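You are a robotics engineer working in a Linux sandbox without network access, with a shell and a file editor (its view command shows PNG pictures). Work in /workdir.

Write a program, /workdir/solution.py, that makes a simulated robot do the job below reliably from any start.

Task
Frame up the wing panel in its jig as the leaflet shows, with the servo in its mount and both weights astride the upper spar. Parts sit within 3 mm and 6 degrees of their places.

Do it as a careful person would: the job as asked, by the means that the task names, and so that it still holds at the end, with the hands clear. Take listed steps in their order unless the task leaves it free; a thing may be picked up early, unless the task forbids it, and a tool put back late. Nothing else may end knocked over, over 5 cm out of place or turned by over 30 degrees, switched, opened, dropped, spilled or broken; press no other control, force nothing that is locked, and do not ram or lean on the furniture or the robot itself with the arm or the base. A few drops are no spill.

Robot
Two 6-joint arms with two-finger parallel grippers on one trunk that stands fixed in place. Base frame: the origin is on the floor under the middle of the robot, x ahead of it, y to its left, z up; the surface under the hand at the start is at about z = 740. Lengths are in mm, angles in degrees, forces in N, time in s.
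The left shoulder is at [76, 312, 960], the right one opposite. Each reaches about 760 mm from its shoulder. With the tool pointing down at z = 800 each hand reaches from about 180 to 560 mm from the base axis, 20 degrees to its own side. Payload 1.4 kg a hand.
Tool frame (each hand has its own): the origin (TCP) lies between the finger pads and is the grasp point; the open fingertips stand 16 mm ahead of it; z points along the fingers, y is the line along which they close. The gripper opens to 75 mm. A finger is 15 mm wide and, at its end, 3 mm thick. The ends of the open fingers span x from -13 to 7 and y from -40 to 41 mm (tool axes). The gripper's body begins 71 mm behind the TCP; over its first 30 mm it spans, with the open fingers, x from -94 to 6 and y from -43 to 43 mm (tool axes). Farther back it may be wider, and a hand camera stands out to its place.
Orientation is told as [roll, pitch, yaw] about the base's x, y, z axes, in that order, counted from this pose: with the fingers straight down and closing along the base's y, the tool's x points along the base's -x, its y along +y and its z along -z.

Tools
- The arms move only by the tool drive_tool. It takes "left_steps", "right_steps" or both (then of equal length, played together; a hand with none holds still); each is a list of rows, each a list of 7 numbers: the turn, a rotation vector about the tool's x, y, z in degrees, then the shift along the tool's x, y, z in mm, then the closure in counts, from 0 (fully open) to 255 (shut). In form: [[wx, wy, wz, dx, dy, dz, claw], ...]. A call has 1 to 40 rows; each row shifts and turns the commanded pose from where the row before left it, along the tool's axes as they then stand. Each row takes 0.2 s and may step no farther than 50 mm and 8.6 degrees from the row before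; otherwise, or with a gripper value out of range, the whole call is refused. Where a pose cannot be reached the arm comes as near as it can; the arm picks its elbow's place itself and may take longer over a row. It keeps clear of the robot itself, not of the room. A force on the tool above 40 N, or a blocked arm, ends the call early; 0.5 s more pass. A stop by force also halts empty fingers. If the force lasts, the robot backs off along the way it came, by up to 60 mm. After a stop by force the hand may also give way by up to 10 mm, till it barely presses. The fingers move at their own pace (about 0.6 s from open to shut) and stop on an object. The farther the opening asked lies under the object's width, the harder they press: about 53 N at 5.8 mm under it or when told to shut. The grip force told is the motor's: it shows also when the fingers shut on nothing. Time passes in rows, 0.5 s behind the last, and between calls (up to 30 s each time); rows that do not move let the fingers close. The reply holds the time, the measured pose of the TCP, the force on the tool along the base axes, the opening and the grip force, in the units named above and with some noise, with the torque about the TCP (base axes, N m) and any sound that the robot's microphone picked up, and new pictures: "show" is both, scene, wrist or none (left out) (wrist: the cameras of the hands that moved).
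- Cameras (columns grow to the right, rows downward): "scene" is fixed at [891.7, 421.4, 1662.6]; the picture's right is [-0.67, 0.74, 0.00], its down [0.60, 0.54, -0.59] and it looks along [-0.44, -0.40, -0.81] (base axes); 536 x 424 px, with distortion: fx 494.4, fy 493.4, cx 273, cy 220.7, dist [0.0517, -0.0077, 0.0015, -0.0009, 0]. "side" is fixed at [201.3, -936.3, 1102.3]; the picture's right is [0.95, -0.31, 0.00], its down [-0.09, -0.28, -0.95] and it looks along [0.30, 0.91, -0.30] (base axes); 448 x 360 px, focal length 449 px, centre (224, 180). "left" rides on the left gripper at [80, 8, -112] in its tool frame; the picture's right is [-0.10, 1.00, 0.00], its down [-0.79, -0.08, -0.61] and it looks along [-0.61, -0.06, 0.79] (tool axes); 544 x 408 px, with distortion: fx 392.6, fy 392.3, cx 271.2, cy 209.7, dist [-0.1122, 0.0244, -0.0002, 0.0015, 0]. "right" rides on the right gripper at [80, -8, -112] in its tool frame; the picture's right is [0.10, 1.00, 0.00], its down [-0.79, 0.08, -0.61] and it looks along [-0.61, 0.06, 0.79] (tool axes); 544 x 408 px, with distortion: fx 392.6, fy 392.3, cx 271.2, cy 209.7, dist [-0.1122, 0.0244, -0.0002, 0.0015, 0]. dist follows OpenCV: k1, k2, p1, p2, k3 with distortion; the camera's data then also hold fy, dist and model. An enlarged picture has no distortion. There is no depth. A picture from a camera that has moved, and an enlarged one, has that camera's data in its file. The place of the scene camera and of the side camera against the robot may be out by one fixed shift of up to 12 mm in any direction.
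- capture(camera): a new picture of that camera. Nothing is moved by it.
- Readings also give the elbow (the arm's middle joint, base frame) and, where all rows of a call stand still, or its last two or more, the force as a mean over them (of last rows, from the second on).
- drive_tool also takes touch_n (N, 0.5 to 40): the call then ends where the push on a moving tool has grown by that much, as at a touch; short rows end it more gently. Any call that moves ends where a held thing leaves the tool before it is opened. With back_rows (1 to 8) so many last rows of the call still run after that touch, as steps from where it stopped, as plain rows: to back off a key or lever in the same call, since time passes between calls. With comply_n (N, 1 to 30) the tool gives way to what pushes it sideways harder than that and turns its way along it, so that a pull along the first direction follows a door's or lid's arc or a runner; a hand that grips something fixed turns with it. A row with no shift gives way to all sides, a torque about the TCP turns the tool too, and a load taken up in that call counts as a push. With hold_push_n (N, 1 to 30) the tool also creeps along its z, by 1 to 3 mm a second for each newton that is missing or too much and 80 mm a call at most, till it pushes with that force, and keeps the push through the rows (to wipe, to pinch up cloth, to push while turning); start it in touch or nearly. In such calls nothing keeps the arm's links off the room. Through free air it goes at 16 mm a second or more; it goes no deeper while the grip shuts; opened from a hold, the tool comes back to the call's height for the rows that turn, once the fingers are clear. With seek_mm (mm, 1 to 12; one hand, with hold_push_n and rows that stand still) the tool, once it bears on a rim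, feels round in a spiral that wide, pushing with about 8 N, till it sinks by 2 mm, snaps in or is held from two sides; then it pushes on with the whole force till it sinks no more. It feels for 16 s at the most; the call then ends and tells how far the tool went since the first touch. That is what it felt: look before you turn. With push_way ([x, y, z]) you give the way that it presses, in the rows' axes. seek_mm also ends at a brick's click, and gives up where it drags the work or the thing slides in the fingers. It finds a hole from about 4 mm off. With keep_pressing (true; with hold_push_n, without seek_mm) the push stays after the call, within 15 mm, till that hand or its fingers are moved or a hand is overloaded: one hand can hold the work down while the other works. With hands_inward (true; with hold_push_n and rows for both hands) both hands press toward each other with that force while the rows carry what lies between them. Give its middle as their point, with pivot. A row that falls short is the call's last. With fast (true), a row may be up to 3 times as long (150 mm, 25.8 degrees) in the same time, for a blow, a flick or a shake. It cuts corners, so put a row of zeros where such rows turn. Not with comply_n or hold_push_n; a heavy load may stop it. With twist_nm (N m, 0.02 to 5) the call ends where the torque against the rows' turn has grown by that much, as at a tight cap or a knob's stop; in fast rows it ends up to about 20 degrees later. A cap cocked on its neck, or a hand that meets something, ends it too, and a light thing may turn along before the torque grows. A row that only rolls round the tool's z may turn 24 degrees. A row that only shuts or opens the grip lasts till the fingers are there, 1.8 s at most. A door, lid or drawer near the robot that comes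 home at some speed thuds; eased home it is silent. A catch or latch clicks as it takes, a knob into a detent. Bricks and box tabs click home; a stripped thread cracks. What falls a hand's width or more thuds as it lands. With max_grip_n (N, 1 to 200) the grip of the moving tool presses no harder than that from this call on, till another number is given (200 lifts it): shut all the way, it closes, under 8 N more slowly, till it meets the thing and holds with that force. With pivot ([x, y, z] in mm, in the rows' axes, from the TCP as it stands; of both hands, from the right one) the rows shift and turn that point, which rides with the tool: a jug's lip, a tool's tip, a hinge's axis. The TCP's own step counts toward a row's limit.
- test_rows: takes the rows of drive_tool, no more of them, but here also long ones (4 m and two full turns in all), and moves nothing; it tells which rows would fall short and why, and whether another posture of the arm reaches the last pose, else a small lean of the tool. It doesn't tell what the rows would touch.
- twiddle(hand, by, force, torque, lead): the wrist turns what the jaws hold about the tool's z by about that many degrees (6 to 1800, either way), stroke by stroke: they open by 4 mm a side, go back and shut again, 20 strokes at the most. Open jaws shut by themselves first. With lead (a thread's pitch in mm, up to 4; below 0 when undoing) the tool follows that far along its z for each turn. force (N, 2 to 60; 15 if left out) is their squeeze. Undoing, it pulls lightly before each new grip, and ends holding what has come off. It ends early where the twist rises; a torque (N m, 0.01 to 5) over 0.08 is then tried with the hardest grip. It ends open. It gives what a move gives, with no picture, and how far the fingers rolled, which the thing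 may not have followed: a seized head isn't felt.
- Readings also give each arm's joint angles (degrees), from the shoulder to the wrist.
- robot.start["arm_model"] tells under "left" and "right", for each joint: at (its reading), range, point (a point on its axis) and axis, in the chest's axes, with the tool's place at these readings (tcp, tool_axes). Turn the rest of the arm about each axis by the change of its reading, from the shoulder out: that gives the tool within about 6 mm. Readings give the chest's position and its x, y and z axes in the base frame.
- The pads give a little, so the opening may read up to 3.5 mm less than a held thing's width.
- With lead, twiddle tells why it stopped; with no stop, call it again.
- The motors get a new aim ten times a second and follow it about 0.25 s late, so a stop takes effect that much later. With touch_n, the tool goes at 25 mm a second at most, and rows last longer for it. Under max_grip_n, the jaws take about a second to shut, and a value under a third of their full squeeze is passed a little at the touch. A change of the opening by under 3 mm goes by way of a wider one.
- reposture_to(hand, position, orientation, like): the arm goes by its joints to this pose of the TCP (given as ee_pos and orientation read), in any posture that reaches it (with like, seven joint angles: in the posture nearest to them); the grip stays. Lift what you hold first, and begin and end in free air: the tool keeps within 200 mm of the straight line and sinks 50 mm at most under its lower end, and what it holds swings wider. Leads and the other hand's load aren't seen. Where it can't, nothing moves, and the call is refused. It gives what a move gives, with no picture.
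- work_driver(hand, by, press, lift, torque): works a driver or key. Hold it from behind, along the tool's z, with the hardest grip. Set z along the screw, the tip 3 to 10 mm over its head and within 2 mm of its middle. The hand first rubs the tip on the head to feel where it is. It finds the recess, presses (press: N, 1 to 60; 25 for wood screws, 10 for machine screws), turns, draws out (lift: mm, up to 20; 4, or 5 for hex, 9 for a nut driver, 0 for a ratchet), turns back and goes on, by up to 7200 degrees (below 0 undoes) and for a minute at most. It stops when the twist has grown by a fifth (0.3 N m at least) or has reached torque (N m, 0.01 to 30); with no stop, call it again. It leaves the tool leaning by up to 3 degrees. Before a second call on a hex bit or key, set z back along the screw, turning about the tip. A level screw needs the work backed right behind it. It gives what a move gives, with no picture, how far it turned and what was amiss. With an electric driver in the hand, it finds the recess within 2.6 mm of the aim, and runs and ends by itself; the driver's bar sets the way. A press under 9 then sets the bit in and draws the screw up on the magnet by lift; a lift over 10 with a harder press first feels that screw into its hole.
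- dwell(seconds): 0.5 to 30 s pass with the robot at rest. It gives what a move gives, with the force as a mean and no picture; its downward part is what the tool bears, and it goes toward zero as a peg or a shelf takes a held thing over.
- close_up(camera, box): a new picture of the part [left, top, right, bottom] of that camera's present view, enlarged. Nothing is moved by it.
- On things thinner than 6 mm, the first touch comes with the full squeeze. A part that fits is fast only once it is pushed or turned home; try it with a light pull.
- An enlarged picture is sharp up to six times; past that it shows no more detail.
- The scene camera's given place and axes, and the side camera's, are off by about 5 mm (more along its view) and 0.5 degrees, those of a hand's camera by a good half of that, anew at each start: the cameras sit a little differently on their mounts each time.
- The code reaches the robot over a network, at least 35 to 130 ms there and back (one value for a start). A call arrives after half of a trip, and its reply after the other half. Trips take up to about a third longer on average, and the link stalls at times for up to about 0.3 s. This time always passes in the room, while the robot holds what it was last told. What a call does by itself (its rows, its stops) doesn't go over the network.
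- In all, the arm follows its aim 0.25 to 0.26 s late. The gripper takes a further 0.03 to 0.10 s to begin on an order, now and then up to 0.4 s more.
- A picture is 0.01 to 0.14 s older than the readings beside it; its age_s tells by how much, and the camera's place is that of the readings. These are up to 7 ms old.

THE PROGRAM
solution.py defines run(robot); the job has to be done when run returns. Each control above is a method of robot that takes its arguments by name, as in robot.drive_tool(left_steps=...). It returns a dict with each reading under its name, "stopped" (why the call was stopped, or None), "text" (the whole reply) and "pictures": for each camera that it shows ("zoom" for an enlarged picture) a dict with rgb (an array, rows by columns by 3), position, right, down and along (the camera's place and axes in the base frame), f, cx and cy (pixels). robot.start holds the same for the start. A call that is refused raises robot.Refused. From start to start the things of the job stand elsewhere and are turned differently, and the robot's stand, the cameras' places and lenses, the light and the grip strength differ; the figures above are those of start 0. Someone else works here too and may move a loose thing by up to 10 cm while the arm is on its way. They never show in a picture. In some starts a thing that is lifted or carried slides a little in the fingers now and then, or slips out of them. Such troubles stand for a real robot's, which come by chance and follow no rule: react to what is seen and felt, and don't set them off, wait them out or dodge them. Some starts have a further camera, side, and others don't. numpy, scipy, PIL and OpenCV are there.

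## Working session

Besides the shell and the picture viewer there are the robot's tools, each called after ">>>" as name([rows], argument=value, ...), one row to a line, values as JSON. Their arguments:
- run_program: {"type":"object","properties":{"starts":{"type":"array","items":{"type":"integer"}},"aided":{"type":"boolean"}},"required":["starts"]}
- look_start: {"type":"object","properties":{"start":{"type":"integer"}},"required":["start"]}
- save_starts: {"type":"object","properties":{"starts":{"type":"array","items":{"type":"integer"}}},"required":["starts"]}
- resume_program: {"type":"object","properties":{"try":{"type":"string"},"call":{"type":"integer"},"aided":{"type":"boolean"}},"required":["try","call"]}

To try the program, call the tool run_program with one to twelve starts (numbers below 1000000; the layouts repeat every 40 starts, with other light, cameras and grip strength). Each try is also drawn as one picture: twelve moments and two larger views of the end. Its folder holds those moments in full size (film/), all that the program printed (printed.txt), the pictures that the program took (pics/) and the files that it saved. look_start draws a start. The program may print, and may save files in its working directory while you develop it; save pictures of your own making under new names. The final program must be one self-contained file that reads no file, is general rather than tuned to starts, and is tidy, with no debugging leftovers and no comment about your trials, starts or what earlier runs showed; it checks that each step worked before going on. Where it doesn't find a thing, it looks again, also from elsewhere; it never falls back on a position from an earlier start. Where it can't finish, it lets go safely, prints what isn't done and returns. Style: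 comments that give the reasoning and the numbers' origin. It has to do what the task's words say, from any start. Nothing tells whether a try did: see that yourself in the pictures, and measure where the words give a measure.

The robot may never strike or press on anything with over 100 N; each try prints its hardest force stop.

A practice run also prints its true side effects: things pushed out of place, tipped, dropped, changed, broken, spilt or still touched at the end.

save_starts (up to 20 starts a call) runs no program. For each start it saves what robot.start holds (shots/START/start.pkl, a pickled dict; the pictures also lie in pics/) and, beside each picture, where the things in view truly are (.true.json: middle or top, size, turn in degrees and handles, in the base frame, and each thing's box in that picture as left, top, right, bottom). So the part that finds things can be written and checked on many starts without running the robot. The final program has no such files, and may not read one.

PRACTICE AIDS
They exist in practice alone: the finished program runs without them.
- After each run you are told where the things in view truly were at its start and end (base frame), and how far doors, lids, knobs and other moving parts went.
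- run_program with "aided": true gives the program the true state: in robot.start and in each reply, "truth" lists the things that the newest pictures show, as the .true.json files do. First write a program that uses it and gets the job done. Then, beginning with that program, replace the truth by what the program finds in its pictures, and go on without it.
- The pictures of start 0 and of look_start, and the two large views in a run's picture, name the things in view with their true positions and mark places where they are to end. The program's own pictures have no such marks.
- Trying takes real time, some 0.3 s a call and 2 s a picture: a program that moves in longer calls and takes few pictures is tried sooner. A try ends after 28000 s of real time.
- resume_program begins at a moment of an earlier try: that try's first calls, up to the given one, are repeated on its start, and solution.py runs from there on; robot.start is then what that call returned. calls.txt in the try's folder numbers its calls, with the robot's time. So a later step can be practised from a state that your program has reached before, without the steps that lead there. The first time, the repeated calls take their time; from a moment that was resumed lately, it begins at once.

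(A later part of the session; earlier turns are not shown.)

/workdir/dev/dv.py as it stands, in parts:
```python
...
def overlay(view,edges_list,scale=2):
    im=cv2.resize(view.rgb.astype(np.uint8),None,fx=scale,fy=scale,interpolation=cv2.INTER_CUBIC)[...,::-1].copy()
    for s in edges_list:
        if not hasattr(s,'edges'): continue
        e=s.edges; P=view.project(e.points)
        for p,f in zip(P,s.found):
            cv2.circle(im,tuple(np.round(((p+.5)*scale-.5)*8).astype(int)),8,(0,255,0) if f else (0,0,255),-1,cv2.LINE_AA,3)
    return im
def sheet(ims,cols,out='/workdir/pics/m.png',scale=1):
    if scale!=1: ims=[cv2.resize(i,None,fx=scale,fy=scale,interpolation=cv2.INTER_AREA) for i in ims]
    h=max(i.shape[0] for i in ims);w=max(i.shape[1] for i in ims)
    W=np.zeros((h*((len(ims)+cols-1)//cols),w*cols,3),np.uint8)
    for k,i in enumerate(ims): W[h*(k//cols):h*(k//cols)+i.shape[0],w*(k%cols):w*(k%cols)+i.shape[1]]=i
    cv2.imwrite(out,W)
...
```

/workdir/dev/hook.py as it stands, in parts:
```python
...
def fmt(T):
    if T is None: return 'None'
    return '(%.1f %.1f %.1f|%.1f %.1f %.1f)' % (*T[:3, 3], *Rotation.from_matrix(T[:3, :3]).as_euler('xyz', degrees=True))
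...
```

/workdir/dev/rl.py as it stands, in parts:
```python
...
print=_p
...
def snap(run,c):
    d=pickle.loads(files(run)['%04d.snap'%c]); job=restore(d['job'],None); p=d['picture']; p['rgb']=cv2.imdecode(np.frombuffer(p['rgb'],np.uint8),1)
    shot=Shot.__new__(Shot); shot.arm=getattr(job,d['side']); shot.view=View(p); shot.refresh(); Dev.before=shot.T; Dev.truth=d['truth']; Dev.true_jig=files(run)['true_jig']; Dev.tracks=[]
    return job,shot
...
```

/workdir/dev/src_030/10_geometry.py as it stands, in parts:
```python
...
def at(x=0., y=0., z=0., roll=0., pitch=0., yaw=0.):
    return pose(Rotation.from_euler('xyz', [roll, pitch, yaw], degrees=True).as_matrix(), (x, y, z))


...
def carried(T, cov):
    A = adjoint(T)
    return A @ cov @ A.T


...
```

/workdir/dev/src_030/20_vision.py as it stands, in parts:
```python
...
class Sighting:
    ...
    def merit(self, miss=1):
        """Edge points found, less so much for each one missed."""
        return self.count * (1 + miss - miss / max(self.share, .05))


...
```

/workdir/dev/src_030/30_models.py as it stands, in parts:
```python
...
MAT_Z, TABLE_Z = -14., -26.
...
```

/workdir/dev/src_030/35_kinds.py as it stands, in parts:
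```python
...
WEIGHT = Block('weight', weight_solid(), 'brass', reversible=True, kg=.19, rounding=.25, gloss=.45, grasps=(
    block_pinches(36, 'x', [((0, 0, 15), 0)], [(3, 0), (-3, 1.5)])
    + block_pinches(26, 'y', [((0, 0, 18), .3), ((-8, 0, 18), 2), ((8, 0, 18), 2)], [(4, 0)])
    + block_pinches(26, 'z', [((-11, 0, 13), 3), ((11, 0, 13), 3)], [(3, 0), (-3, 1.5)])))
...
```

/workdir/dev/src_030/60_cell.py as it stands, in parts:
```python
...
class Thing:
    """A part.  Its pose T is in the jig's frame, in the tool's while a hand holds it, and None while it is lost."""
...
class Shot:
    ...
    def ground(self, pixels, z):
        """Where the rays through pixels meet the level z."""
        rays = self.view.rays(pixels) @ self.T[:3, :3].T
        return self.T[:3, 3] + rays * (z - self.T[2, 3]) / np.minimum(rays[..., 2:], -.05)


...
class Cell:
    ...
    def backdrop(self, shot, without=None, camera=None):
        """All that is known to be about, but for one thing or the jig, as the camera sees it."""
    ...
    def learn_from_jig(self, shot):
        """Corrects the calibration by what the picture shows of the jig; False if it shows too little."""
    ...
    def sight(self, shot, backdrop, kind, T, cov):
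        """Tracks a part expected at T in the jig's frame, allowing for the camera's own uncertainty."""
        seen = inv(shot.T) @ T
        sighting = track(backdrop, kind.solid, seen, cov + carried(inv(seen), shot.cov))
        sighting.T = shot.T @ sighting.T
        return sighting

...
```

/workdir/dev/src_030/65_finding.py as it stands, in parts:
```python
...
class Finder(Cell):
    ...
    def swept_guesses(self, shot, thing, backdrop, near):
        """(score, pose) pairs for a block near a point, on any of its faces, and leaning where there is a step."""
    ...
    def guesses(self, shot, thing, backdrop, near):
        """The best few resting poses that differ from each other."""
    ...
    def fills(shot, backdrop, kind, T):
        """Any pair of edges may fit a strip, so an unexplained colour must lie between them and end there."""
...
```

View /workdir/pics/m.png

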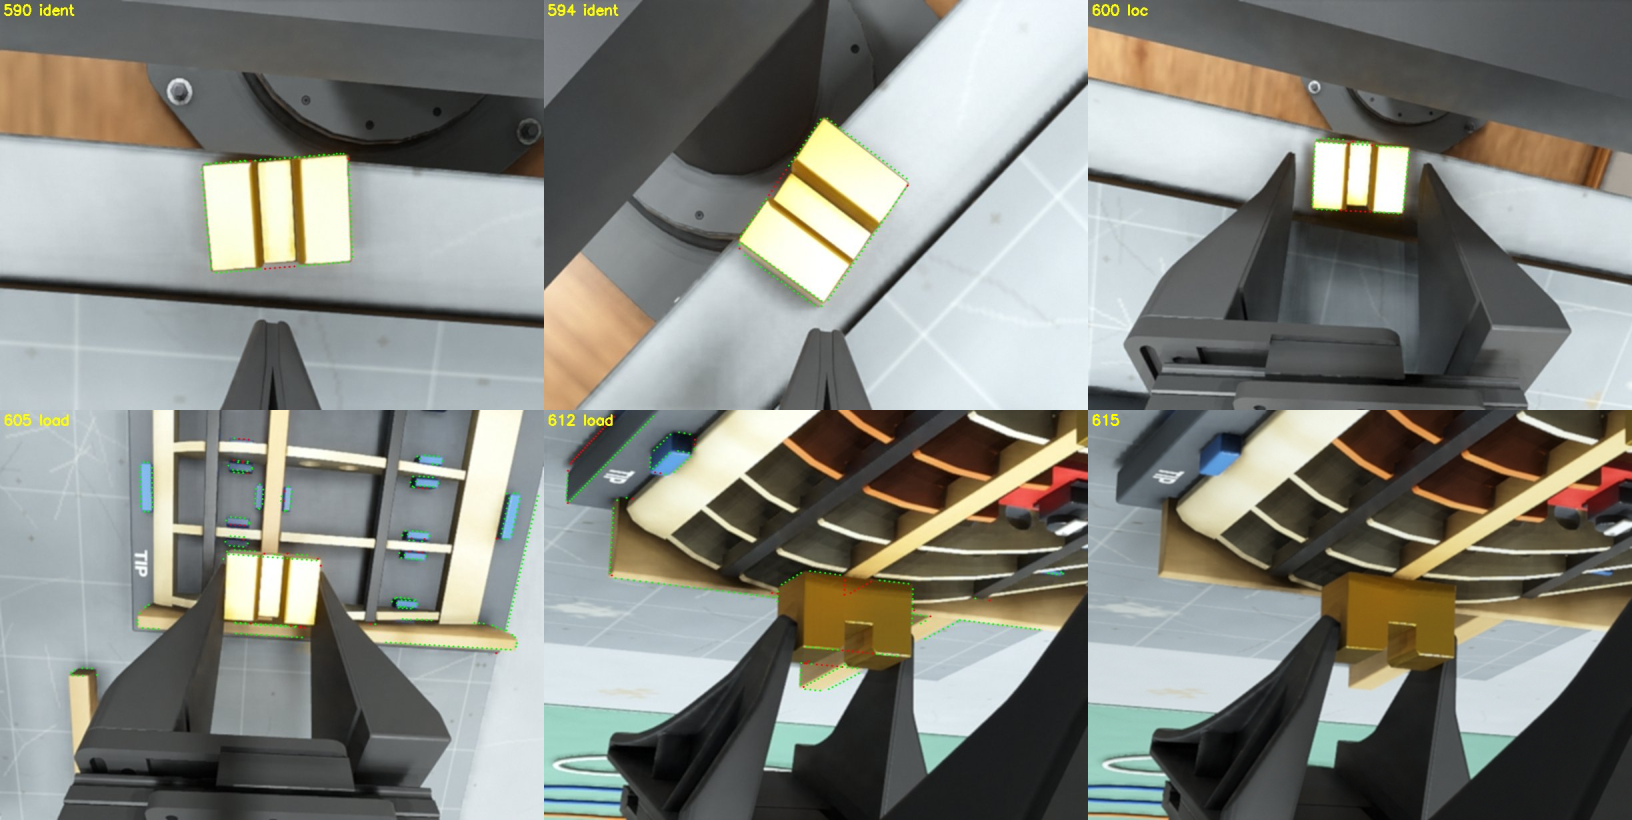

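```bash
cd /workdir; cat src/20_vision.py | sed -n 1,431p
```

```text
# ======================================================================================
# Seeing.  Every thing is a polyhedron.  It is drawn at its expected pose, the picture is
# searched across each drawn edge for a step of the expected colours, and the pose is
# moved until drawn and found edges agree.
# ======================================================================================

# Per paint: warmth = log(red / blue) and log brightness of a face turned upward.  Only
# their differences across an edge are used, so exposure and colour cast drop out.
PAINTS = dict(unknown=(0., 0.), plate=(-.15, -.45), mat=(-.05, -.1), blue=(-.9, -.45), spruce=(.6, .2),
              balsa=(.4, .35), brown=(.85, -.4), orange=(1.4, -.2), red=(1.2, -.45), brass=(1.2, .1),
              black=(0., -1.3), white=(0., .35), robot=(0., -1.4))
PAINT = {name: i for i, name in enumerate(PAINTS)}
PAINT_LOOK = np.array(list(PAINTS.values()))


class Solid:
    """Corners, faces (corner lists, anticlockwise from outside) and a paint for each face."""

    rounding = 0.                          # mm by which rounded edges draw its outline in
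    gloss = 0.                             # what an edge of unexpected colours counts for: faces may mirror the lamps

    def __init__(self, corners, faces, paints):
        self.corners, self.faces, self.paints = np.array(corners, float), faces, np.array(paints)
        normals, edges, waiting = [], [], {}
        for i, face in enumerate(faces):
            p = self.corners[face]
            n = np.cross(p - p[0], np.roll(p, -1, 0) - p[0]).sum(0)
            normals.append(n / max(np.linalg.norm(n), 1e-9))
            for a, b in zip(face, face[1:] + face[:1]):
                if (b, a) in waiting:
                    edges.append((a, b, i, waiting.pop((b, a))))
                else:
                    waiting[a, b] = i
        self.normals, self.edges = np.array(normals), np.array(edges)
        self.anchors = self.corners[[face[0] for face in faces]]
        longest = max(map(len, faces))
        self.padded = np.array([face + face[:1] * (longest - len(face)) for face in faces])

    def edge_points(self, spacing):
        return np.vstack([np.linspace(a, b, int(np.linalg.norm(b - a) / spacing) + 2)
                          for a, b in self.corners[self.edges[:, :2]]])


def prism(outline, axis, low, high, paint):
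    """An outline in the two other axes (in x, y, z order), drawn out along the given axis."""
    outline = np.array(outline, float)
    x, y = outline.T
    if (x @ np.roll(y, -1) > y @ np.roll(x, -1)) == (axis == 1):
        outline = outline[::-1]
    n = len(outline)
    corners = np.vstack([np.insert(outline, axis, end, 1) for end in (low, high)])
    faces = [list(range(n))[::-1], list(range(n, 2 * n))]
    faces += [[i, (i + 1) % n, (i + 1) % n + n, i + n] for i in range(n)]
    return Solid(corners, faces, [PAINT[paint]] * len(faces))


def loft(rings, paint):
    """A solid through a row of outlines that have the same number of corners."""
    n, corners = len(rings[0]), np.vstack(rings)
    faces = [list(range(n))[::-1], list(range(len(corners) - n, len(corners)))]
    faces += [[k + i, k + (i + 1) % n, k + (i + 1) % n + n, k + i + n]
              for k in range(0, len(corners) - n, n) for i in range(n)]
    solid = Solid(corners, faces, [PAINT[paint]] * len(faces))
    outward = solid.normals[0] @ (corners[0] - corners.mean(0)) > 0
    return solid if outward else Solid(corners, [face[::-1] for face in faces], solid.paints)


def box(x, y, z, paint):
    return prism([(x[0], y[0]), (x[1], y[0]), (x[1], y[1]), (x[0], y[1])], 2, *z, paint)


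def union(solids):
    corners, faces, paints = [], [], []
    for s in solids:
        faces += [[i + len(corners) for i in face] for face in s.faces]
        corners += list(s.corners)
        paints += list(s.paints)
    return Solid(corners, faces, paints)


def moved(solid, T):
    return Solid(apply(T, solid.corners), solid.faces, solid.paints)


class View:
    """An enlarged picture (those have no distortion) with its camera's data."""

    def __init__(self, picture):
        self.rgb = picture['rgb'].astype(np.float32)
        self.f, self.centre = picture['f'], np.array([picture['cx'], picture['cy']])
        self.height, self.width = self.rgb.shape[:2]
        axes = np.array([picture['right'], picture['down'], picture['along']]).T
        self.told = pose(Rotation.from_matrix(axes).as_matrix(), picture['position'])
        self.smooth = cv2.GaussianBlur(self.rgb, (0, 0), .7)
        self.white = max(np.percentile(self.smooth[::2, ::2].max(2), 99.8), 200)      # the level of glare

    def resized(self, size, scale, middle):
        """A blank square view that is scaled about a pixel of this one."""
        cx, cy = (self.centre - middle) * scale + size // 2
        return View(dict(rgb=np.zeros((size, size, 3)), f=self.f * scale, cx=cx, cy=cy, position=self.told[:3, 3],
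                         right=self.told[:3, 0], down=self.told[:3, 1], along=self.told[:3, 2]))

    def project(self, points):
        """Pixels of points in the camera's frame."""
        return points[..., :2] / np.maximum(points[..., 2:], 1e-3) * self.f + self.centre

    def rays(self, pixels):
        flat = (np.asarray(pixels, float) - self.centre) / self.f
        return np.concatenate([flat, np.ones_like(flat[..., :1])], -1)

    def hues(self):
        """log(red / green), log(blue / green) and brightness, with the grey surroundings made neutral."""
        rgb = self.smooth + 12
        hues = np.log(rgb[..., ::2] / rgb[..., 1:2])
        some, grey = hues[::4, ::4][rgb[::4, ::4, 1] > 70], np.zeros(2)
        for _ in range(4):
            weight = np.exp(-((some - grey) ** 2).sum(1) / .03)
            grey = weight @ some / (weight.sum() + 1e-9)
        return hues[..., 0] - grey[0], hues[..., 1] - grey[1], self.smooth.mean(2)

    def colours(self, pixels):
        pixels = pixels.astype(np.float32)
        return cv2.remap(self.smooth, pixels[..., 0], pixels[..., 1], cv2.INTER_CUBIC,
                         borderMode=cv2.BORDER_REPLICATE)


def warmth_and_light(rgb):
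    rgb = np.maximum(rgb, 0) + 12          # the offset keeps the grain of dark pixels out
    return np.stack([np.log(rgb[..., 0] / rgb[..., 2]), np.log(rgb.mean(-1))], -1)


def clip_near(p, near=15.):
    """The part of a polygon that lies in front of the camera."""
    kept = []
    for a, b in zip(p, np.roll(p, -1, 0)):
        if a[2] >= near:
            kept.append(a)
        if (a[2] >= near) != (b[2] >= near):
            kept.append(a + (b - a) * (near - a[2]) / (b[2] - a[2]))
    return np.array(kept)


class Drawing:
    """Depth-buffer drawing of (solid, pose in the camera's frame) pairs, over a backdrop if one is given."""

    def __init__(self, view, things, up, backdrop=None):
        shape, self.view, self.up = (view.height, view.width), view, up
        if backdrop is None:
            self.nearness, self.face = np.zeros(shape, np.float32), np.zeros(shape, np.int32)     # nearness: 1 / depth
            looks, paints = [np.zeros((1, 2))], [[PAINT['unknown']]]
        else:
            self.nearness, self.face = backdrop.nearness.copy(), backdrop.face.copy()
            looks, paints = [backdrop.looks], [backdrop.paints]
        columns = ((np.arange(view.width) - view.centre[0]) / view.f).astype(np.float32)
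        rows = ((np.arange(view.height) - view.centre[1]) / view.f).astype(np.float32)[:, None]
        first = self.first = len(looks[0])      # faces from this number on are not the backdrop's
        for solid, T in things:
            corners, normals = apply(T, solid.corners), solid.normals @ T[:3, :3].T
            offsets = (apply(T, solid.anchors) * normals).sum(1)
            pixels = view.project(corners)
            spans = pixels[solid.padded]
            in_view = (spans.max(1) > 0).all(1) & (spans.min(1) < shape[::-1]).all(1)
            for i in np.flatnonzero((offsets < -1e-3) & in_view):
                face = solid.faces[i]
                outline = pixels[face]
                if corners[face, 2].min() < 15:
                    cut = clip_near(corners[face])
                    if len(cut) < 3:
                        continue
                    outline = view.project(cut)
                x0, y0 = np.maximum(outline.min(0), 0).astype(int)
                x1, y1 = np.minimum(outline.max(0) + 2, shape[::-1]).astype(int)
                if x1 <= x0 or y1 <= y0:
                    continue
                inside = np.zeros((y1 - y0, x1 - x0), np.uint8)
                cv2.fillPoly(inside, [np.round((outline - (x0, y0)) * 8).astype(np.int32)], 1, shift=3)
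                a, b, c = normals[i] / offsets[i]
                nearness = np.minimum(a * columns[x0:x1] + (b * rows[y0:y1] + c),
                                      1 / max(corners[face, 2].min(), 15))
                front = (inside > 0) & (nearness > self.nearness[y0:y1, x0:x1])
                self.nearness[y0:y1, x0:x1][front] = nearness[front]
                self.face[y0:y1, x0:x1][front] = first + i
            look = PAINT_LOOK[solid.paints].copy()
            look[:, 1] -= .55 * (1 - np.maximum(normals @ up, 0))     # upright faces get less light
            looks.append(look)
            paints.append(solid.paints)
            first += len(look)
        self.looks, self.paints = np.concatenate(looks), np.concatenate(paints)
        self.paint = self.paints[self.face]


class Edges:
    """Points on a solid's visible edges, each with the colour steps found across it."""

    CANDIDATES = 3

    def __init__(self, view, drawing, solid, T, reach=0, spacing=5, margin=5):
        self.view, self.T = view, T
        self.sample(view, drawing, solid, T, spacing, margin)
        if reach and len(self.points):
            self.search(view, int(np.ceil(reach)), solid.gloss)
            self.offset += (self.outward * solid.rounding * view.f / self.points[:, 2])[:, None]

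    def sample(self, view, drawing, solid, T, spacing, margin):
        corners, normals = apply(T, solid.corners), solid.normals @ T[:3, :3].T
        facing = (apply(T, solid.anchors) * normals).sum(1) < 0
        e = solid.edges[facing[solid.edges[:, 2]] | facing[solid.edges[:, 3]]]
        a, b = corners[e[:, 0]], corners[e[:, 1]]
        depth = np.maximum((a[:, 2] + b[:, 2]) / 2, 60)
        length = np.minimum(np.linalg.norm(b - a, axis=1) * view.f / depth,
                            np.linalg.norm(view.project(b) - view.project(a), axis=1))
        count = np.where(length > 4, np.maximum(length // spacing, 1), 0).astype(int)
        which = np.repeat(np.arange(len(e)), count)
        share = (np.arange(len(which)) - np.repeat(np.cumsum(count) - count, count) + 1) / (count[which] + 1)
        points = a[which] + (b - a)[which] * share[:, None]
        pixels = view.project(points)
        along = view.project(points + (b - a)[which] * 1e-3) - pixels
        along /= np.maximum(np.linalg.norm(along, axis=1, keepdims=True), 1e-12)
        across = along[:, ::-1] * (-1, 1)
        keep = (points[:, 2] > 20) & (pixels > 5).all(1) & (pixels < (view.width - 6, view.height - 6)).all(1)
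        keep = np.flatnonzero(keep)
        sides = [tuple(np.round(pixels[keep] + across[keep] * s).astype(int).T[::-1]) for s in (-1.8, 0, 1.8)]
        in_front = 1 / np.maximum(drawing.nearness[sides[1]], 1e-9) > points[keep, 2] * (1 - 4 / view.f) - .5
        by_robot = grown(drawing.paint == PAINT['robot'], margin)
        step = drawing.looks[drawing.face[sides[2]]] - drawing.looks[drawing.face[sides[0]]]
        step /= (.25, .6)                  # how much each of the two varies within one paint
        good = in_front & (np.linalg.norm(step, axis=1) > .75) & ~by_robot[sides[1]]
        keep = keep[good]
        own = [(drawing.face[side] >= drawing.first) * 1. for side in sides[::2]]
        self.step, self.edge, self.outward = step[good], which[keep], (own[0] - own[1])[good]
        self.points, self.pixels, self.across = points[keep], pixels[keep], across[keep]

    def search(self, view, reach, gloss):
        def contrast(change):
            return np.hypot(1.5 * (change[..., 0] - change[..., 2]), .7 * change.mean(2))

        offsets = np.arange(-reach - 3, reach + 4)
        line = self.pixels[:, None] + self.across[:, None] * offsets[:, None]
        sideways = self.across[:, None, ::-1] * (-1, 1)
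        lines = [view.colours(line + sideways * s) for s in (-1.2, 0, 1.2)]
        rgb = sum(lines) / 3
        look = warmth_and_light(rgb) / (.25, .6)
        found = look[:, 5:-1] - look[:, 1:-5]
        match = (found * self.step[:, None]).sum(2) / (self.step ** 2).sum(1)[:, None]
        blown = np.clip((rgb.max(2) / view.white - .9) / .06, 0, 1)      # glare takes the warmth out of pale wood
        match += .5 * np.maximum((blown[:, 5:-1] - blown[:, 1:-5]) * np.clip(2 * self.step[:, 1:], -1, 1), 0)
        strength = contrast(rgb[:, 3:-1] - rgb[:, 1:-3])
        before, here, after = strength[:, :-2], strength[:, 1:-1], strength[:, 2:]
        inside = ((line[:, 3:-3] > 2) & (line[:, 3:-3] < (view.width - 3, view.height - 3))).all(2)
        expected = np.clip((match - .15) / .4, 0, 1) * np.clip(here / 14, 0, 1)
        parallel = np.clip((here - 2 * contrast(lines[2] - lines[0])[:, 3:-3] - 6) / 12, 0, 1)
        score = ((here >= before) & (here > after) & inside) * np.maximum(expected, gloss * parallel)
        peak = offsets[3:-3] + .5 * (before - after) / np.minimum(before - 2 * here + after, -1e-6)
        best = np.argsort(-score + 1e-3 * abs(offsets[3:-3]), 1)[:, :self.CANDIDATES]
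        self.score = np.take_along_axis(score, best, 1)
        self.offset = np.where(self.score > 0, np.take_along_axis(peak, best, 1), 1e3)

    def jacobian(self):
        """Pixels across each edge for a twist of the solid in its own frame."""
        p, n = self.points, self.across
        g = np.c_[n, -(n * p[:, :2]).sum(1) / p[:, 2]] * (self.view.f / p[:, 2:])
        return np.c_[np.cross(p, g), g] @ adjoint(self.T)

    def noise(self, found):
        """Covariance (pixels) of the found offsets.

        Errors along one edge go together, most of all where a corner is rounded between two faces.
        Bright faces bleed into dark ones, and the model may be a little too thick or thin: without
        these two, a thin part's width would pass for its distance.
        """
        edge, outward, darkward = self.edge[found], self.outward[found], np.sign(self.step[found, 1])
        per_mm = self.view.f / self.points[found, 2]
        along_edge = np.hypot(.2, np.where(outward == 0, .25, .06) * per_mm)
        return (.45 ** 2 * np.eye(len(edge)) + np.outer(along_edge, along_edge) * (edge == edge[:, None])
                + .25 ** 2 * np.outer(darkward, darkward) + .08 ** 2 * np.outer(outward * per_mm, outward * per_mm))

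    def weigh(self, moves, blur):
        """For expected moves across the edges: each point's weight, found offset and likelihood."""
        near = self.score * np.exp(-.5 * np.minimum(((self.offset - moves[..., None]) / blur) ** 2, 60))
        total = near.sum(-1)
        offset = (near * self.offset).sum(-1) / np.maximum(total, 1e-12)
        return total / (total + .15), offset, np.log1p(near.max(-1) / .15)


class Sighting:
    """A fitted pose, the covariance of its twist, and the share and count of edge points found."""

    def __init__(self, T, cov, share=0., count=0, information=None):
        self.T, self.cov, self.share, self.count = T, cov, share, count
        self.information = np.zeros((6, 6)) if information is None else information

    def good(self, share=.5, count=25):
        return self.share >= share and self.count >= count

    def merit(self, miss=1):
        """Edge points found, less so much for each one missed."""
        return self.count * (1 + miss - miss / max(self.share, .05))


def track(backdrop, solid, T, cov):
    """Fits the pose (in the camera's frame) of a solid expected at T with twist covariance cov.

    The backdrop is the drawing of all else that is in view.
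    """
    view, expected, stiffness, reach = backdrop.view, T, np.linalg.inv(cov), None
    result = Sighting(T, cov)
    for stage in range(3):
        drawing = Drawing(view, [(solid, T)], backdrop.up, backdrop)
        if reach is None:
            edges = Edges(view, drawing, solid, T)
            if len(edges.points) < 8:
                return result
            J = edges.jacobian()
            reach = np.clip(2.8 * np.sqrt(np.percentile(((J @ cov) * J).sum(1), 90)), 4, 45)
        edges = Edges(view, drawing, solid, T, reach)
        if len(edges.points) < 8:
            return result
        J, prior = edges.jacobian(), to_twist(inv(T) @ expected)
        # While it searches, all the points together count as 60 independent ones at most.
        worth = min(.5, 60 / len(J))
        twists = np.zeros((1, 6))
        if reach > 5:                      # a wide search has false minima: start from many poses
            draws = np.random.default_rng(0).normal(size=(int(4 * reach), 6))
            twists = np.vstack([twists, draws @ np.linalg.cholesky(cov).T * (1.2 if stage == 0 else .1)])
        pairs = (J[:, :, None] * J[:, None]).reshape(-1, 36)
        for blur in np.geomspace(np.clip(reach / 4, 1.5, 7), .7, 9):
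            weight, offset, fit = edges.weigh(twists @ J.T, blur)
            weight = weight * worth / (.6 * blur) ** 2
            information = (weight @ pairs).reshape(-1, 6, 6)
            twists = np.linalg.solve(information + stiffness,
                                     ((weight * offset) @ J + stiffness @ prior)[..., None])[..., 0]
            if len(twists) > 8:
                merit = fit.sum(1) * worth - .5 * (((twists - prior) @ stiffness) * (twists - prior)).sum(1)
                twists = twists[np.argsort(-merit)[:max(8, int(.6 * len(twists)))]]
        weight, offset, fit = edges.weigh(twists @ J.T, 1.)
        merit = fit.sum(1) * worth - .5 * (((twists - prior) @ stiffness) * (twists - prior)).sum(1)
        best = np.argmax(merit)
        found = weight[best] > .5
        trust = np.linalg.solve(edges.noise(found), J[found]).T
        information = trust @ J[found]
        twist = np.linalg.solve(information + stiffness, trust @ offset[best, found] + stiffness @ prior)
        T, move = T @ from_twist(twist), abs(J @ twist).max()
        result = Sighting(T, np.linalg.inv(information + stiffness), found.mean(), found.sum(), information)
        result.edges, result.found = edges, found
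        if move < 1.5:
            break
        reach = np.clip(move / 3, 4, 8)
    return result


def grown(mask, pixels):
    return cv2.dilate(mask.astype(np.uint8), np.ones((2 * pixels + 1, 2 * pixels + 1))) > 0


def blobs(mask, smallest):
    """The pixels (column, row) of each connected patch of a mask."""
    count, labels, stats, _ = cv2.connectedComponentsWithStats(mask.astype(np.uint8))
    return [np.argwhere(labels == i)[:, ::-1] for i in range(1, count) if stats[i, cv2.CC_STAT_AREA] >= smallest]


def edge_maps(look):
    """For each of 8 directions, how clearly the (warmth, light) picture steps that way at each pixel."""
    dx, dy = (cv2.Sobel((look / (.25, .6)).astype(np.float32), -1, *way) / 4 for way in ((1, 0), (0, 1)))
    doubled = ((dx + 1j * dy) ** 2).sum(2)      # doubling the angle drops the step's sign
    size = np.sqrt(abs(doubled))
    return np.array([np.clip(size / .6, 0, 1) * np.maximum(np.cos(np.angle(doubled) - k * np.pi / 4), 0) ** 2
                     for k in range(8)], np.float32)


def sweep(backdrop, solid, poses, coloured):
    """Slides the solid across the picture from each of some poses that share a middle: a coarse but wide search.

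    Gives (score, pose) pairs.  Edges count unless the backdrop explains them, and so do coloured pixels inside.
    """
    view, middle = backdrop.view, apply(poses[0], (solid.corners.min(0) + solid.corners.max(0)) / 2)
    half, reach, per_mm = 40, 45, 1.3      # pixels of the reduced picture: room for the solid, and for sliding it
    scale, centre, size = per_mm * middle[2] / view.f, view.project(middle), 2 * (half + reach) + 1

    def reduced(image):
        image = cv2.GaussianBlur(image.astype(np.float32), (0, 0), .4 / scale)
        return cv2.warpAffine(image, np.c_[np.eye(2) * scale, half + reach - centre * scale], (size, size),
                              borderMode=cv2.BORDER_REPLICATE)

    seen, known = edge_maps(warmth_and_light(reduced(view.rgb))), edge_maps(reduced(backdrop.looks[backdrop.face]))
    maps = [cv2.GaussianBlur(cv2.dilate(new * (1 - .7 * cv2.dilate(old, np.ones((7, 7)))), np.ones((3, 3))), (0, 0), .8)
            for new, old in zip(seen, known)]
    windows = np.lib.stride_tricks.sliding_window_view(np.array(maps + [reduced(coloured)]), (2 * reach + 1,) * 2, (1, 2))
    small, scored = view.resized(2 * half + 1, scale, centre), []
    for T in poses:
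        drawing = Drawing(small, [(solid, T)], backdrop.up)
        edges = Edges(small, drawing, solid, T, spacing=3)
        way = np.round(np.arctan2(edges.across[:, 1], edges.across[:, 0]) / np.pi * 8).astype(int) % 8
        column, row = edges.pixels.round().astype(int).T
        score = (windows[way, row, column] - .55).sum(0)
        row, column = 5 * np.array(np.nonzero(drawing.face[::5, ::5]))
        score += .5 * (windows[8, row, column] - .3).sum(0)
        best = np.array(np.unravel_index(score.argmax(), score.shape)[::-1]) - reach
        scored.append((score.max(), shifted(T, np.r_[best / per_mm, 0])))
    return scored


def match_spots(view, spots, points, T, cov):
    """Poses, best first, that lay a solid's points over spots in the picture: a coarse but wide search."""
    stiffness, blur = np.linalg.inv(cov), 7 * view.f / apply(T, points.mean(0))[2]     # 7 mm in pixels

    def pair(P, blur):
        misses = spots[:, None] - view.project(apply(P, points))
        nearest = (misses ** 2).sum(2).argmin(1)
        misses = misses[np.arange(len(spots)), nearest]
        return nearest, misses, np.exp(-.5 * (misses ** 2).sum(1) / blur ** 2)

    draws = np.random.default_rng(0).normal(size=(1500, 6)) @ np.linalg.cholesky(cov).T
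    starts = sorted((T @ from_twist(t) for t in draws), key=lambda P: -pair(P, 1.5 * blur)[2].sum())
    found = []
    for P in starts[:60]:
        for width in blur * np.geomspace(1.5, .5, 7):
            nearest, misses, weight = pair(P, width)
            p = apply(P, points[nearest])
            J = []
            for n in np.eye(2):
                g = np.c_[np.tile(n, (len(p), 1)), -(p[:, :2] @ n) / p[:, 2]] * (view.f / p[:, 2:])
                J.append(np.c_[np.cross(p, g), g] @ adjoint(P))
            J, weight, prior = np.vstack(J), np.tile(weight, 2) / width ** 2, to_twist(inv(P) @ T)
            P = P @ from_twist(np.linalg.solve((J.T * weight) @ J + stiffness,
                                               (J.T * weight) @ misses.T.ravel() + stiffness @ prior))
        found.append((pair(P, blur / 2)[2].sum() - .1 * prior @ stiffness @ prior, P))
    distinct = []
    for _, P in sorted(found, key=lambda item: -item[0]):
        if all(gap(P, other)[0] > 15 for other in distinct):
            distinct.append(P)
    return distinct[:3]
```

```bash
cd /workdir; cat dev/tident.py; cat dev/dv.py
```

```text
"""tident.py RUN | RUN:call[+call]:kindprefix ... [all=1]: identification again; only calls that show something unless all"""
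exec(open('/workdir/dev/rl.py').read())
import re
ims=[]; opt=dict(a.split('=') for a in sys.argv[1:] if '=' in a)
for run in [a for a in sys.argv[1:] if '=' not in a]:
    if ':' in run: run,c,k=run.split(':'); todo=[([int(x) for x in c.split('+')],[n for n in KINDS if n.startswith(k)][0],'')]
    else: todo=[([int(m[1])],m[2],m[4].split('TRUE')[0]) for l in open('/workdir/runs/%s/log.txt'%run) for m in [re.match(r' *(\d+) .* identify (.*?) (True|False|margin)(.*)',l)] if m and (('None' in m[4])==('none' in opt)) and m[2].split()[0] in opt.get('kinds',m[2])]
    for cs,name,old in todo[:int(opt.get('n',99))]:
        looks,poses=[],[]; t=time.time()
        for c in cs:
            job,shot=snap(run,c); shot.sees_jig=job.learn_from_jig(shot); shot.cov=shot.cov+spread(.5,1.5)*(not shot.sees_jig); th=Thing(KINDS[name]); job.things.append(th)
            near=shot.ground(np.array([shot.view.width/2,shot.view.height*(.5 if shot.view.f>450 else .26)]),MAT_Z+7)
            looks.append((shot,job.backdrop(shot))); poses+=job.candidates(shot,th,looks[-1][1],near)
            T,m=job.identify(looks,th,poses); s=Dev.sighting
        same=''
        if '(' in old and T is not None: same='SAME' if not th.kind.differ(T,at(*[float(x) for x in re.split(r'[ |]',old.split('(')[1].split(')')[0])]),3,6) else 'DIFF'
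        th.T=T; print(run[-2:],cs,name,same,fmt(T),'sure' if m else 'unsure',len(poses),'%.2f %d'%(s.share,s.count),'%.1fs'%(time.time()-t),old if same!='SAME' else '')
        if same!='SAME' and (T is not None or 'none' not in opt): im=overlay(shot.view,[s],1); cv2.putText(im,'%s %d'%(run[-2:],c),(5,22),0,.7,(0,255,255),2); ims.append(im)
if ims: sheet(ims[:16],4,scale=.75)
import numpy as np, cv2, pickle, glob, json, time, os, sys
np.set_printoptions(precision=2,suppress=True,linewidth=170)
for f in sorted(glob.glob('/workdir/src/*.py')): exec(compile(open(f).read(),f,'exec'),globals())
def overlay(view,edges_list,scale=2):
    im=cv2.resize(view.rgb.astype(np.uint8),None,fx=scale,fy=scale,interpolation=cv2.INTER_CUBIC)[...,::-1].copy()
    for s in edges_list:
        if not hasattr(s,'edges'): continue
        e=s.edges; P=view.project(e.points)
        for p,f in zip(P,s.found):
            cv2.circle(im,tuple(np.round(((p+.5)*scale-.5)*8).astype(int)),8,(0,255,0) if f else (0,0,255),-1,cv2.LINE_AA,3)
    return im
def sheet(ims,cols,out='/workdir/pics/m.png',scale=1):
    if scale!=1: ims=[cv2.resize(i,None,fx=scale,fy=scale,interpolation=cv2.INTER_AREA) for i in ims]
    h=max(i.shape[0] for i in ims);w=max(i.shape[1] for i in ims)
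    W=np.zeros((h*((len(ims)+cols-1)//cols),w*cols,3),np.uint8)
    for k,i in enumerate(ims): W[h*(k//cols):h*(k//cols)+i.shape[0],w*(k%cols):w*(k%cols)+i.shape[1]]=i
    cv2.imwrite(out,W)
class Fake:
    def __init__(s,n): s.start=pickle.load(open(f'/workdir/shots/{n}/start.pkl','rb'))
```

```bash
cd /workdir; cat > dev/t1.py <<'E'
exec(open('/workdir/dev/rl.py').read())
run='030_start130'
ims=[]
for c in 590,594:
    job,shot=snap(run,c); shot.sees_jig=job.learn_from_jig(shot); th=Thing(WEIGHT); job.things.append(th); bd=job.backdrop(shot)
    near=shot.ground(np.array([shot.view.width/2,shot.view.height*.5]),MAT_Z+7)
    sc=sorted(job.swept_guesses(shot,th,bd,near),key=lambda i:-i[0])
    for s,T in sc[:6]: print(c,'%.0f'%s,fmt(T))
    cov=carried(at(*WEIGHT.middle),WEIGHT.GUESSED)
    for T in job.guesses(shot,th,bd,near):
        s=job.sight(shot,bd,WEIGHT,T,cov); print('  guess',fmt(T),'->',fmt(s.T),'%.2f %d %.0f'%(s.share,s.count,s.merit(2)))
    T=at(-224.7,2.9,-25.9,0,0,98.7)
    for roll in 0,90,180,270:
        P=T@at(*WEIGHT.middle)@at(roll=roll)@at(*-WEIGHT.middle)
        s=job.sight(shot,bd,WEIGHT,P,cov/9); print('  roll',roll,fmt(s.T),'%.2f %d %.0f'%(s.share,s.count,s.merit(2)), job.fills(shot,bd,WEIGHT,s.T)); ims.append(overlay(shot.view,[s],1)[100:330,150:400])
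sheet(ims,4,scale=1.5)
E
python3 dev/t1.py
```

```text
590 -16 (-126.9 20.5 15.0|-170.0 -64.0 180.0)
590 -17 (-149.9 16.0 3.8|-10.0 64.0 -0.0)
590 -17 (-136.4 5.4 10.4|-100.0 64.0 -0.0)
590 -17 (-140.4 31.0 8.4|-80.0 -64.0 180.0)
590 -19 (-213.0 11.7 -13.5|-0.0 77.0 -0.0)
590 -19 (-201.8 24.6 -10.8|-80.0 -77.0 180.0)
  guess (-126.6 20.6 14.3|-170.0 -64.0 180.0) -> (-126.6 20.6 14.3|-170.0 -64.0 180.0) 0.00 0 -0
  guess (-149.6 16.0 3.1|-10.0 64.0 -0.0) -> (-149.6 16.0 3.1|-10.0 64.0 -0.0) 0.00 0 -0
  guess (-136.0 5.5 9.7|-100.0 64.0 -0.0) -> (-136.0 5.5 9.7|-100.0 64.0 -0.0) 0.00 0 -0
  guess (-140.1 31.1 7.7|-80.0 -64.0 180.0) -> (-140.1 31.1 7.7|-80.0 -64.0 180.0) 0.00 0 -0
  guess (-215.1 10.6 0.6|-0.0 77.0 -0.0) -> (-213.3 10.2 1.7|-3.4 81.0 1.5) 0.18 5 -41
  guess (-203.9 23.5 3.2|-80.0 -77.0 180.0) -> (-202.2 22.3 2.1|-43.1 -80.5 138.2) 0.26 7 -33
  guess (-200.3 -0.8 4.1|-100.0 77.0 -0.0) -> (-199.6 -1.0 3.5|-83.6 81.0 10.8) 0.29 8 -32
  guess (-190.0 14.3 6.4|-170.0 -77.0 180.0) -> (-187.8 13.2 5.7|175.2 -81.2 -169.6) 0.27 7 -31
  guess (-129.5 18.8 -5.4|-4.8 -25.6 11.1) -> (-129.5 18.8 -5.4|-4.8 -25.6 11.1) 0.00 0 -0
  guess (-208.5 -2.4 9.8|180.0 -26.0 0.0) -> (-208.5 -1.0 9.8|175.9 -26.6 5.3) 0.10 4 -68
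  roll 0 (-225.3 3.7 -25.8|-0.8 0.6 98.5) 0.93 39 33 True
  roll 90 (-238.5 2.3 -13.3|89.6 0.5 98.2) 0.86 44 30 True
  roll 180 (-225.7 4.0 0.3|179.7 2.5 98.4) 0.98 42 40 True
  roll 270 (-212.6 6.0 -12.8|-91.0 0.9 98.7) 0.92 46 38 True
594 -4 (-236.5 -29.0 -6.6|-10.0 90.0 0.0)
594 -6 (-237.2 -27.3 -6.6|0.0 90.0 0.0)
594 -7 (-221.4 -39.6 -6.6|-100.0 90.0 0.0)
594 -7 (-217.4 -22.5 -19.1|-12.8 2.2 99.7)
594 -8 (-225.4 -14.5 -6.5|100.0 -90.0 0.0)
594 -8 (-213.5 -21.4 -18.1|-26.0 -0.0 90.0)
  guess (-236.6 -29.0 -8.1|-10.0 90.0 0.0) -> (-234.6 -30.2 -8.4|-104.1 86.6 -99.1) 0.45 15 -21
  guess (-221.5 -39.6 -8.1|-100.0 90.0 0.0) -> (-221.5 -41.6 -8.5|86.4 87.4 179.6) 0.50 16 -16
  guess (-217.6 -22.4 -22.6|-12.8 2.2 99.7) -> (-216.3 -23.2 -22.1|-15.5 10.0 93.2) 0.50 19 -19
  guess (-225.5 -14.5 -8.2|100.0 -90.0 0.0) -> (-222.5 -16.0 -8.9|24.7 -88.4 69.1) 0.48 16 -18
  guess (-210.4 -25.1 -8.2|10.0 -90.0 0.0) -> (-208.9 -28.0 -8.9|-16.0 -88.5 19.4) 0.52 17 -15
  guess (-223.4 -22.4 2.7|167.2 2.2 99.7) -> (-224.6 -20.0 2.8|152.8 4.4 92.6) 0.45 19 -27
  guess (-208.0 -20.2 -7.1|-102.8 2.2 99.7) -> (-207.1 -19.6 -3.2|-117.8 3.8 92.1) 0.50 21 -21
  guess (-224.3 -33.5 -26.2|-0.0 -0.0 90.0) -> (-222.9 -34.4 -26.4|0.4 2.6 90.8) 0.42 17 -29
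  guess (-224.3 -33.5 -0.2|180.0 -0.0 90.0) -> (-222.7 -33.1 -0.4|-174.9 1.0 90.3) 0.37 14 -34
  guess (-210.5 -20.8 -17.9|-39.0 0.0 90.0) -> (-212.1 -20.5 -19.4|-30.3 2.7 92.2) 0.56 22 -12
  roll 0 (-224.9 4.4 -26.0|-0.3 -3.3 98.2) 0.92 48 40 True
  roll 90 (-238.2 1.7 -12.3|91.6 -3.0 98.0) 0.91 51 41 True
  roll 180 (-224.8 3.1 0.3|-179.9 0.4 98.4) 0.95 61 55 True
  roll 270 (-211.9 5.6 -12.8|-90.5 -3.1 98.4) 0.85 50 32 True<sys>:0: UserWarning: Gimbal lock detected. Setting third angle to zero since it is not possible to uniquely determine all angles.
```

View /workdir/pics/m.png

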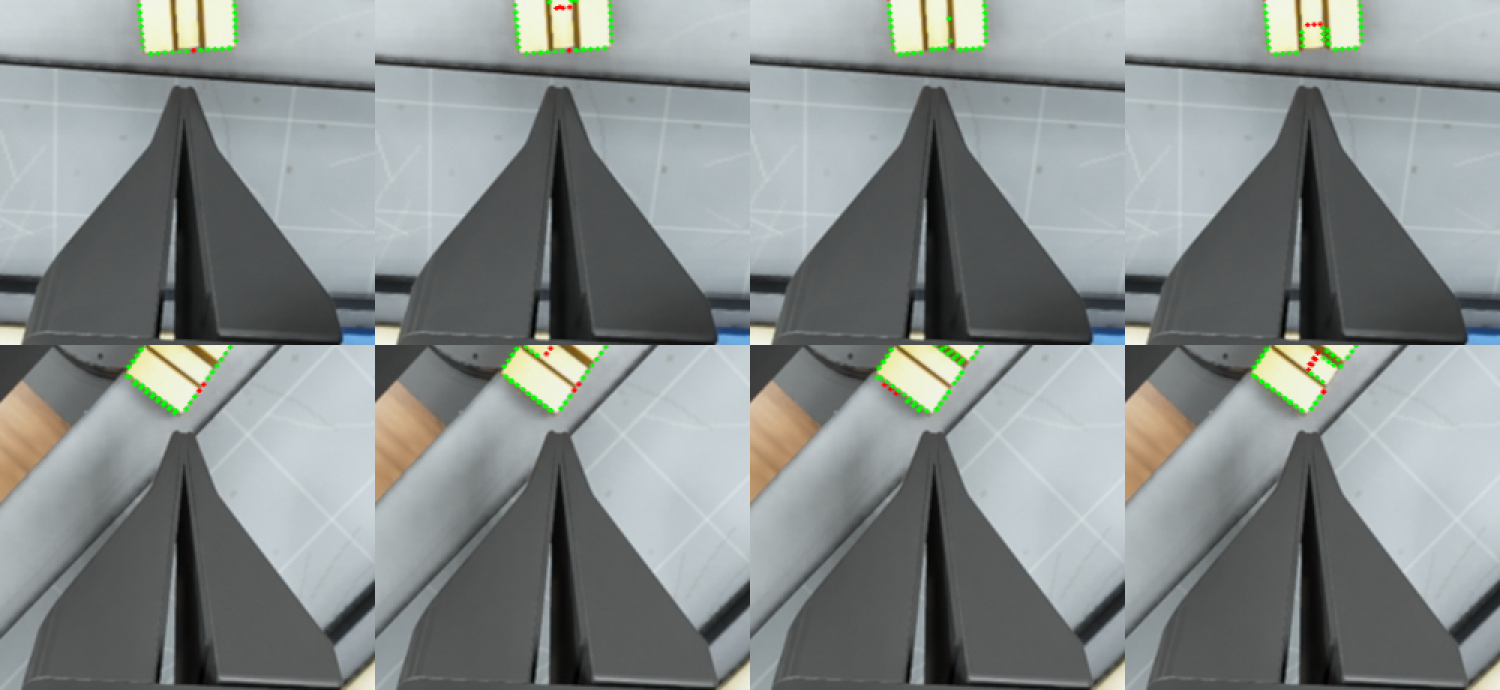

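```bash
cd /workdir; sed -i 's/for c in 590,594:/for c in 589,593:/; s/\[100:330,150:400\]/[90:320,150:400]/; s/for s,T in sc\[:6\]/for s,T in sc[:0]/' dev/t1.py; python3 dev/t1.py 2>/dev/null
```

```text
  guess (-225.7 3.1 -26.0|0.0 0.0 100.0) -> (-225.8 3.3 -26.8|1.0 1.9 98.6) 0.92 103 85
  guess (-224.9 3.2 -0.0|180.0 0.0 100.0) -> (-225.4 4.0 -0.2|-179.2 3.0 98.6) 0.89 127 95
  guess (-212.8 5.4 -13.0|-90.0 -0.0 100.0) -> (-212.2 6.1 -13.7|-91.8 0.2 98.6) 0.82 96 54
  guess (-238.5 0.8 -13.0|90.0 -0.0 100.0) -> (-239.7 2.0 -11.5|97.2 0.4 98.6) 0.57 87 -43
  guess (-227.6 10.4 -8.2|100.0 -90.0 0.0) -> (-227.9 9.5 -12.7|63.2 -85.4 35.4) 0.51 57 -53
  guess (-238.2 -4.6 -8.2|-10.0 90.0 0.0) -> (-239.4 -5.0 -9.9|126.1 79.2 134.4) 0.42 67 -119
  guess (-223.1 -15.2 -8.2|-100.0 90.0 0.0) -> (-223.2 -20.1 -11.6|150.1 81.1 -111.6) 0.48 48 -58
  guess (-212.6 -0.1 -8.2|10.0 -90.0 0.0) -> (-211.6 -2.8 -13.2|-87.2 -81.8 95.5) 0.44 56 -88
  guess (-233.7 2.7 4.2|154.3 4.4 99.0) -> (-231.0 3.4 1.0|161.8 3.5 98.4) 0.55 82 -54
  guess (-210.0 5.5 -1.8|-115.7 4.4 99.0) -> (-209.7 6.7 -1.7|-119.0 1.7 98.8) 0.55 69 -45
  roll 0 (-225.6 3.3 -26.3|0.6 1.8 98.7) 0.90 87 67 True
  roll 90 (-238.7 2.1 -12.8|91.5 0.1 98.7) 0.69 86 8 True
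  roll 180 (-225.4 3.8 0.4|-179.5 1.6 98.5) 0.87 117 83 True
  roll 270 (-212.0 6.2 -13.2|-93.0 0.8 98.8) 0.81 96 52 True
  guess (-224.5 3.6 -0.0|180.0 0.0 100.0) -> (-224.7 3.4 -0.7|179.5 0.8 98.3) 0.74 117 35
  guess (-237.4 1.4 -13.0|90.0 0.0 100.0) -> (-237.7 2.5 -15.9|89.9 -3.3 98.1) 0.82 100 56
  guess (-211.2 5.4 -13.1|-90.0 0.0 100.0) -> (-211.6 6.2 -15.7|-92.4 -3.3 98.1) 0.79 120 56
  guess (-224.0 3.1 -26.1|0.0 0.0 100.0) -> (-224.4 2.9 -26.8|-0.1 1.2 98.5) 0.89 106 80
  guess (-220.1 -17.2 -8.0|-100.0 90.0 0.0) -> (-221.9 -18.6 -11.3|148.1 82.9 -113.3) 0.51 71 -63
  guess (-226.4 20.0 -8.1|100.0 -90.0 0.0) -> (-223.7 24.3 -5.6|-114.0 -81.2 -148.7) 0.41 48 -92
  guess (-211.3 9.4 -8.1|10.0 -90.0 0.0) -> (-210.1 12.9 -6.5|115.2 -85.3 -107.3) 0.37 45 -107
  guess (-235.1 -6.7 -8.0|-10.0 90.0 0.0) -> (-236.8 -7.6 -11.8|-125.4 83.6 -116.8) 0.62 71 -15
  guess (-226.3 2.5 2.9|154.0 -0.0 90.0) -> (-225.7 3.2 2.2|152.4 0.6 95.7) 0.46 77 -107
  guess (-209.8 -2.8 -8.2|0.0 -90.0 0.0) -> (-210.9 -3.7 -13.6|-59.7 -83.7 68.2) 0.60 70 -22
  roll 0 (-224.5 2.8 -26.4|0.4 1.4 98.7) 0.90 109 85 True
  roll 90 (-237.7 2.3 -14.2|90.3 -3.3 98.2) 0.82 101 57 True
  roll 180 (-224.6 3.3 -0.2|179.6 0.7 98.4) 0.74 117 35 True
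  roll 270 (-211.6 6.0 -14.6|-91.9 -3.4 98.1) 0.80 122 60 True
```

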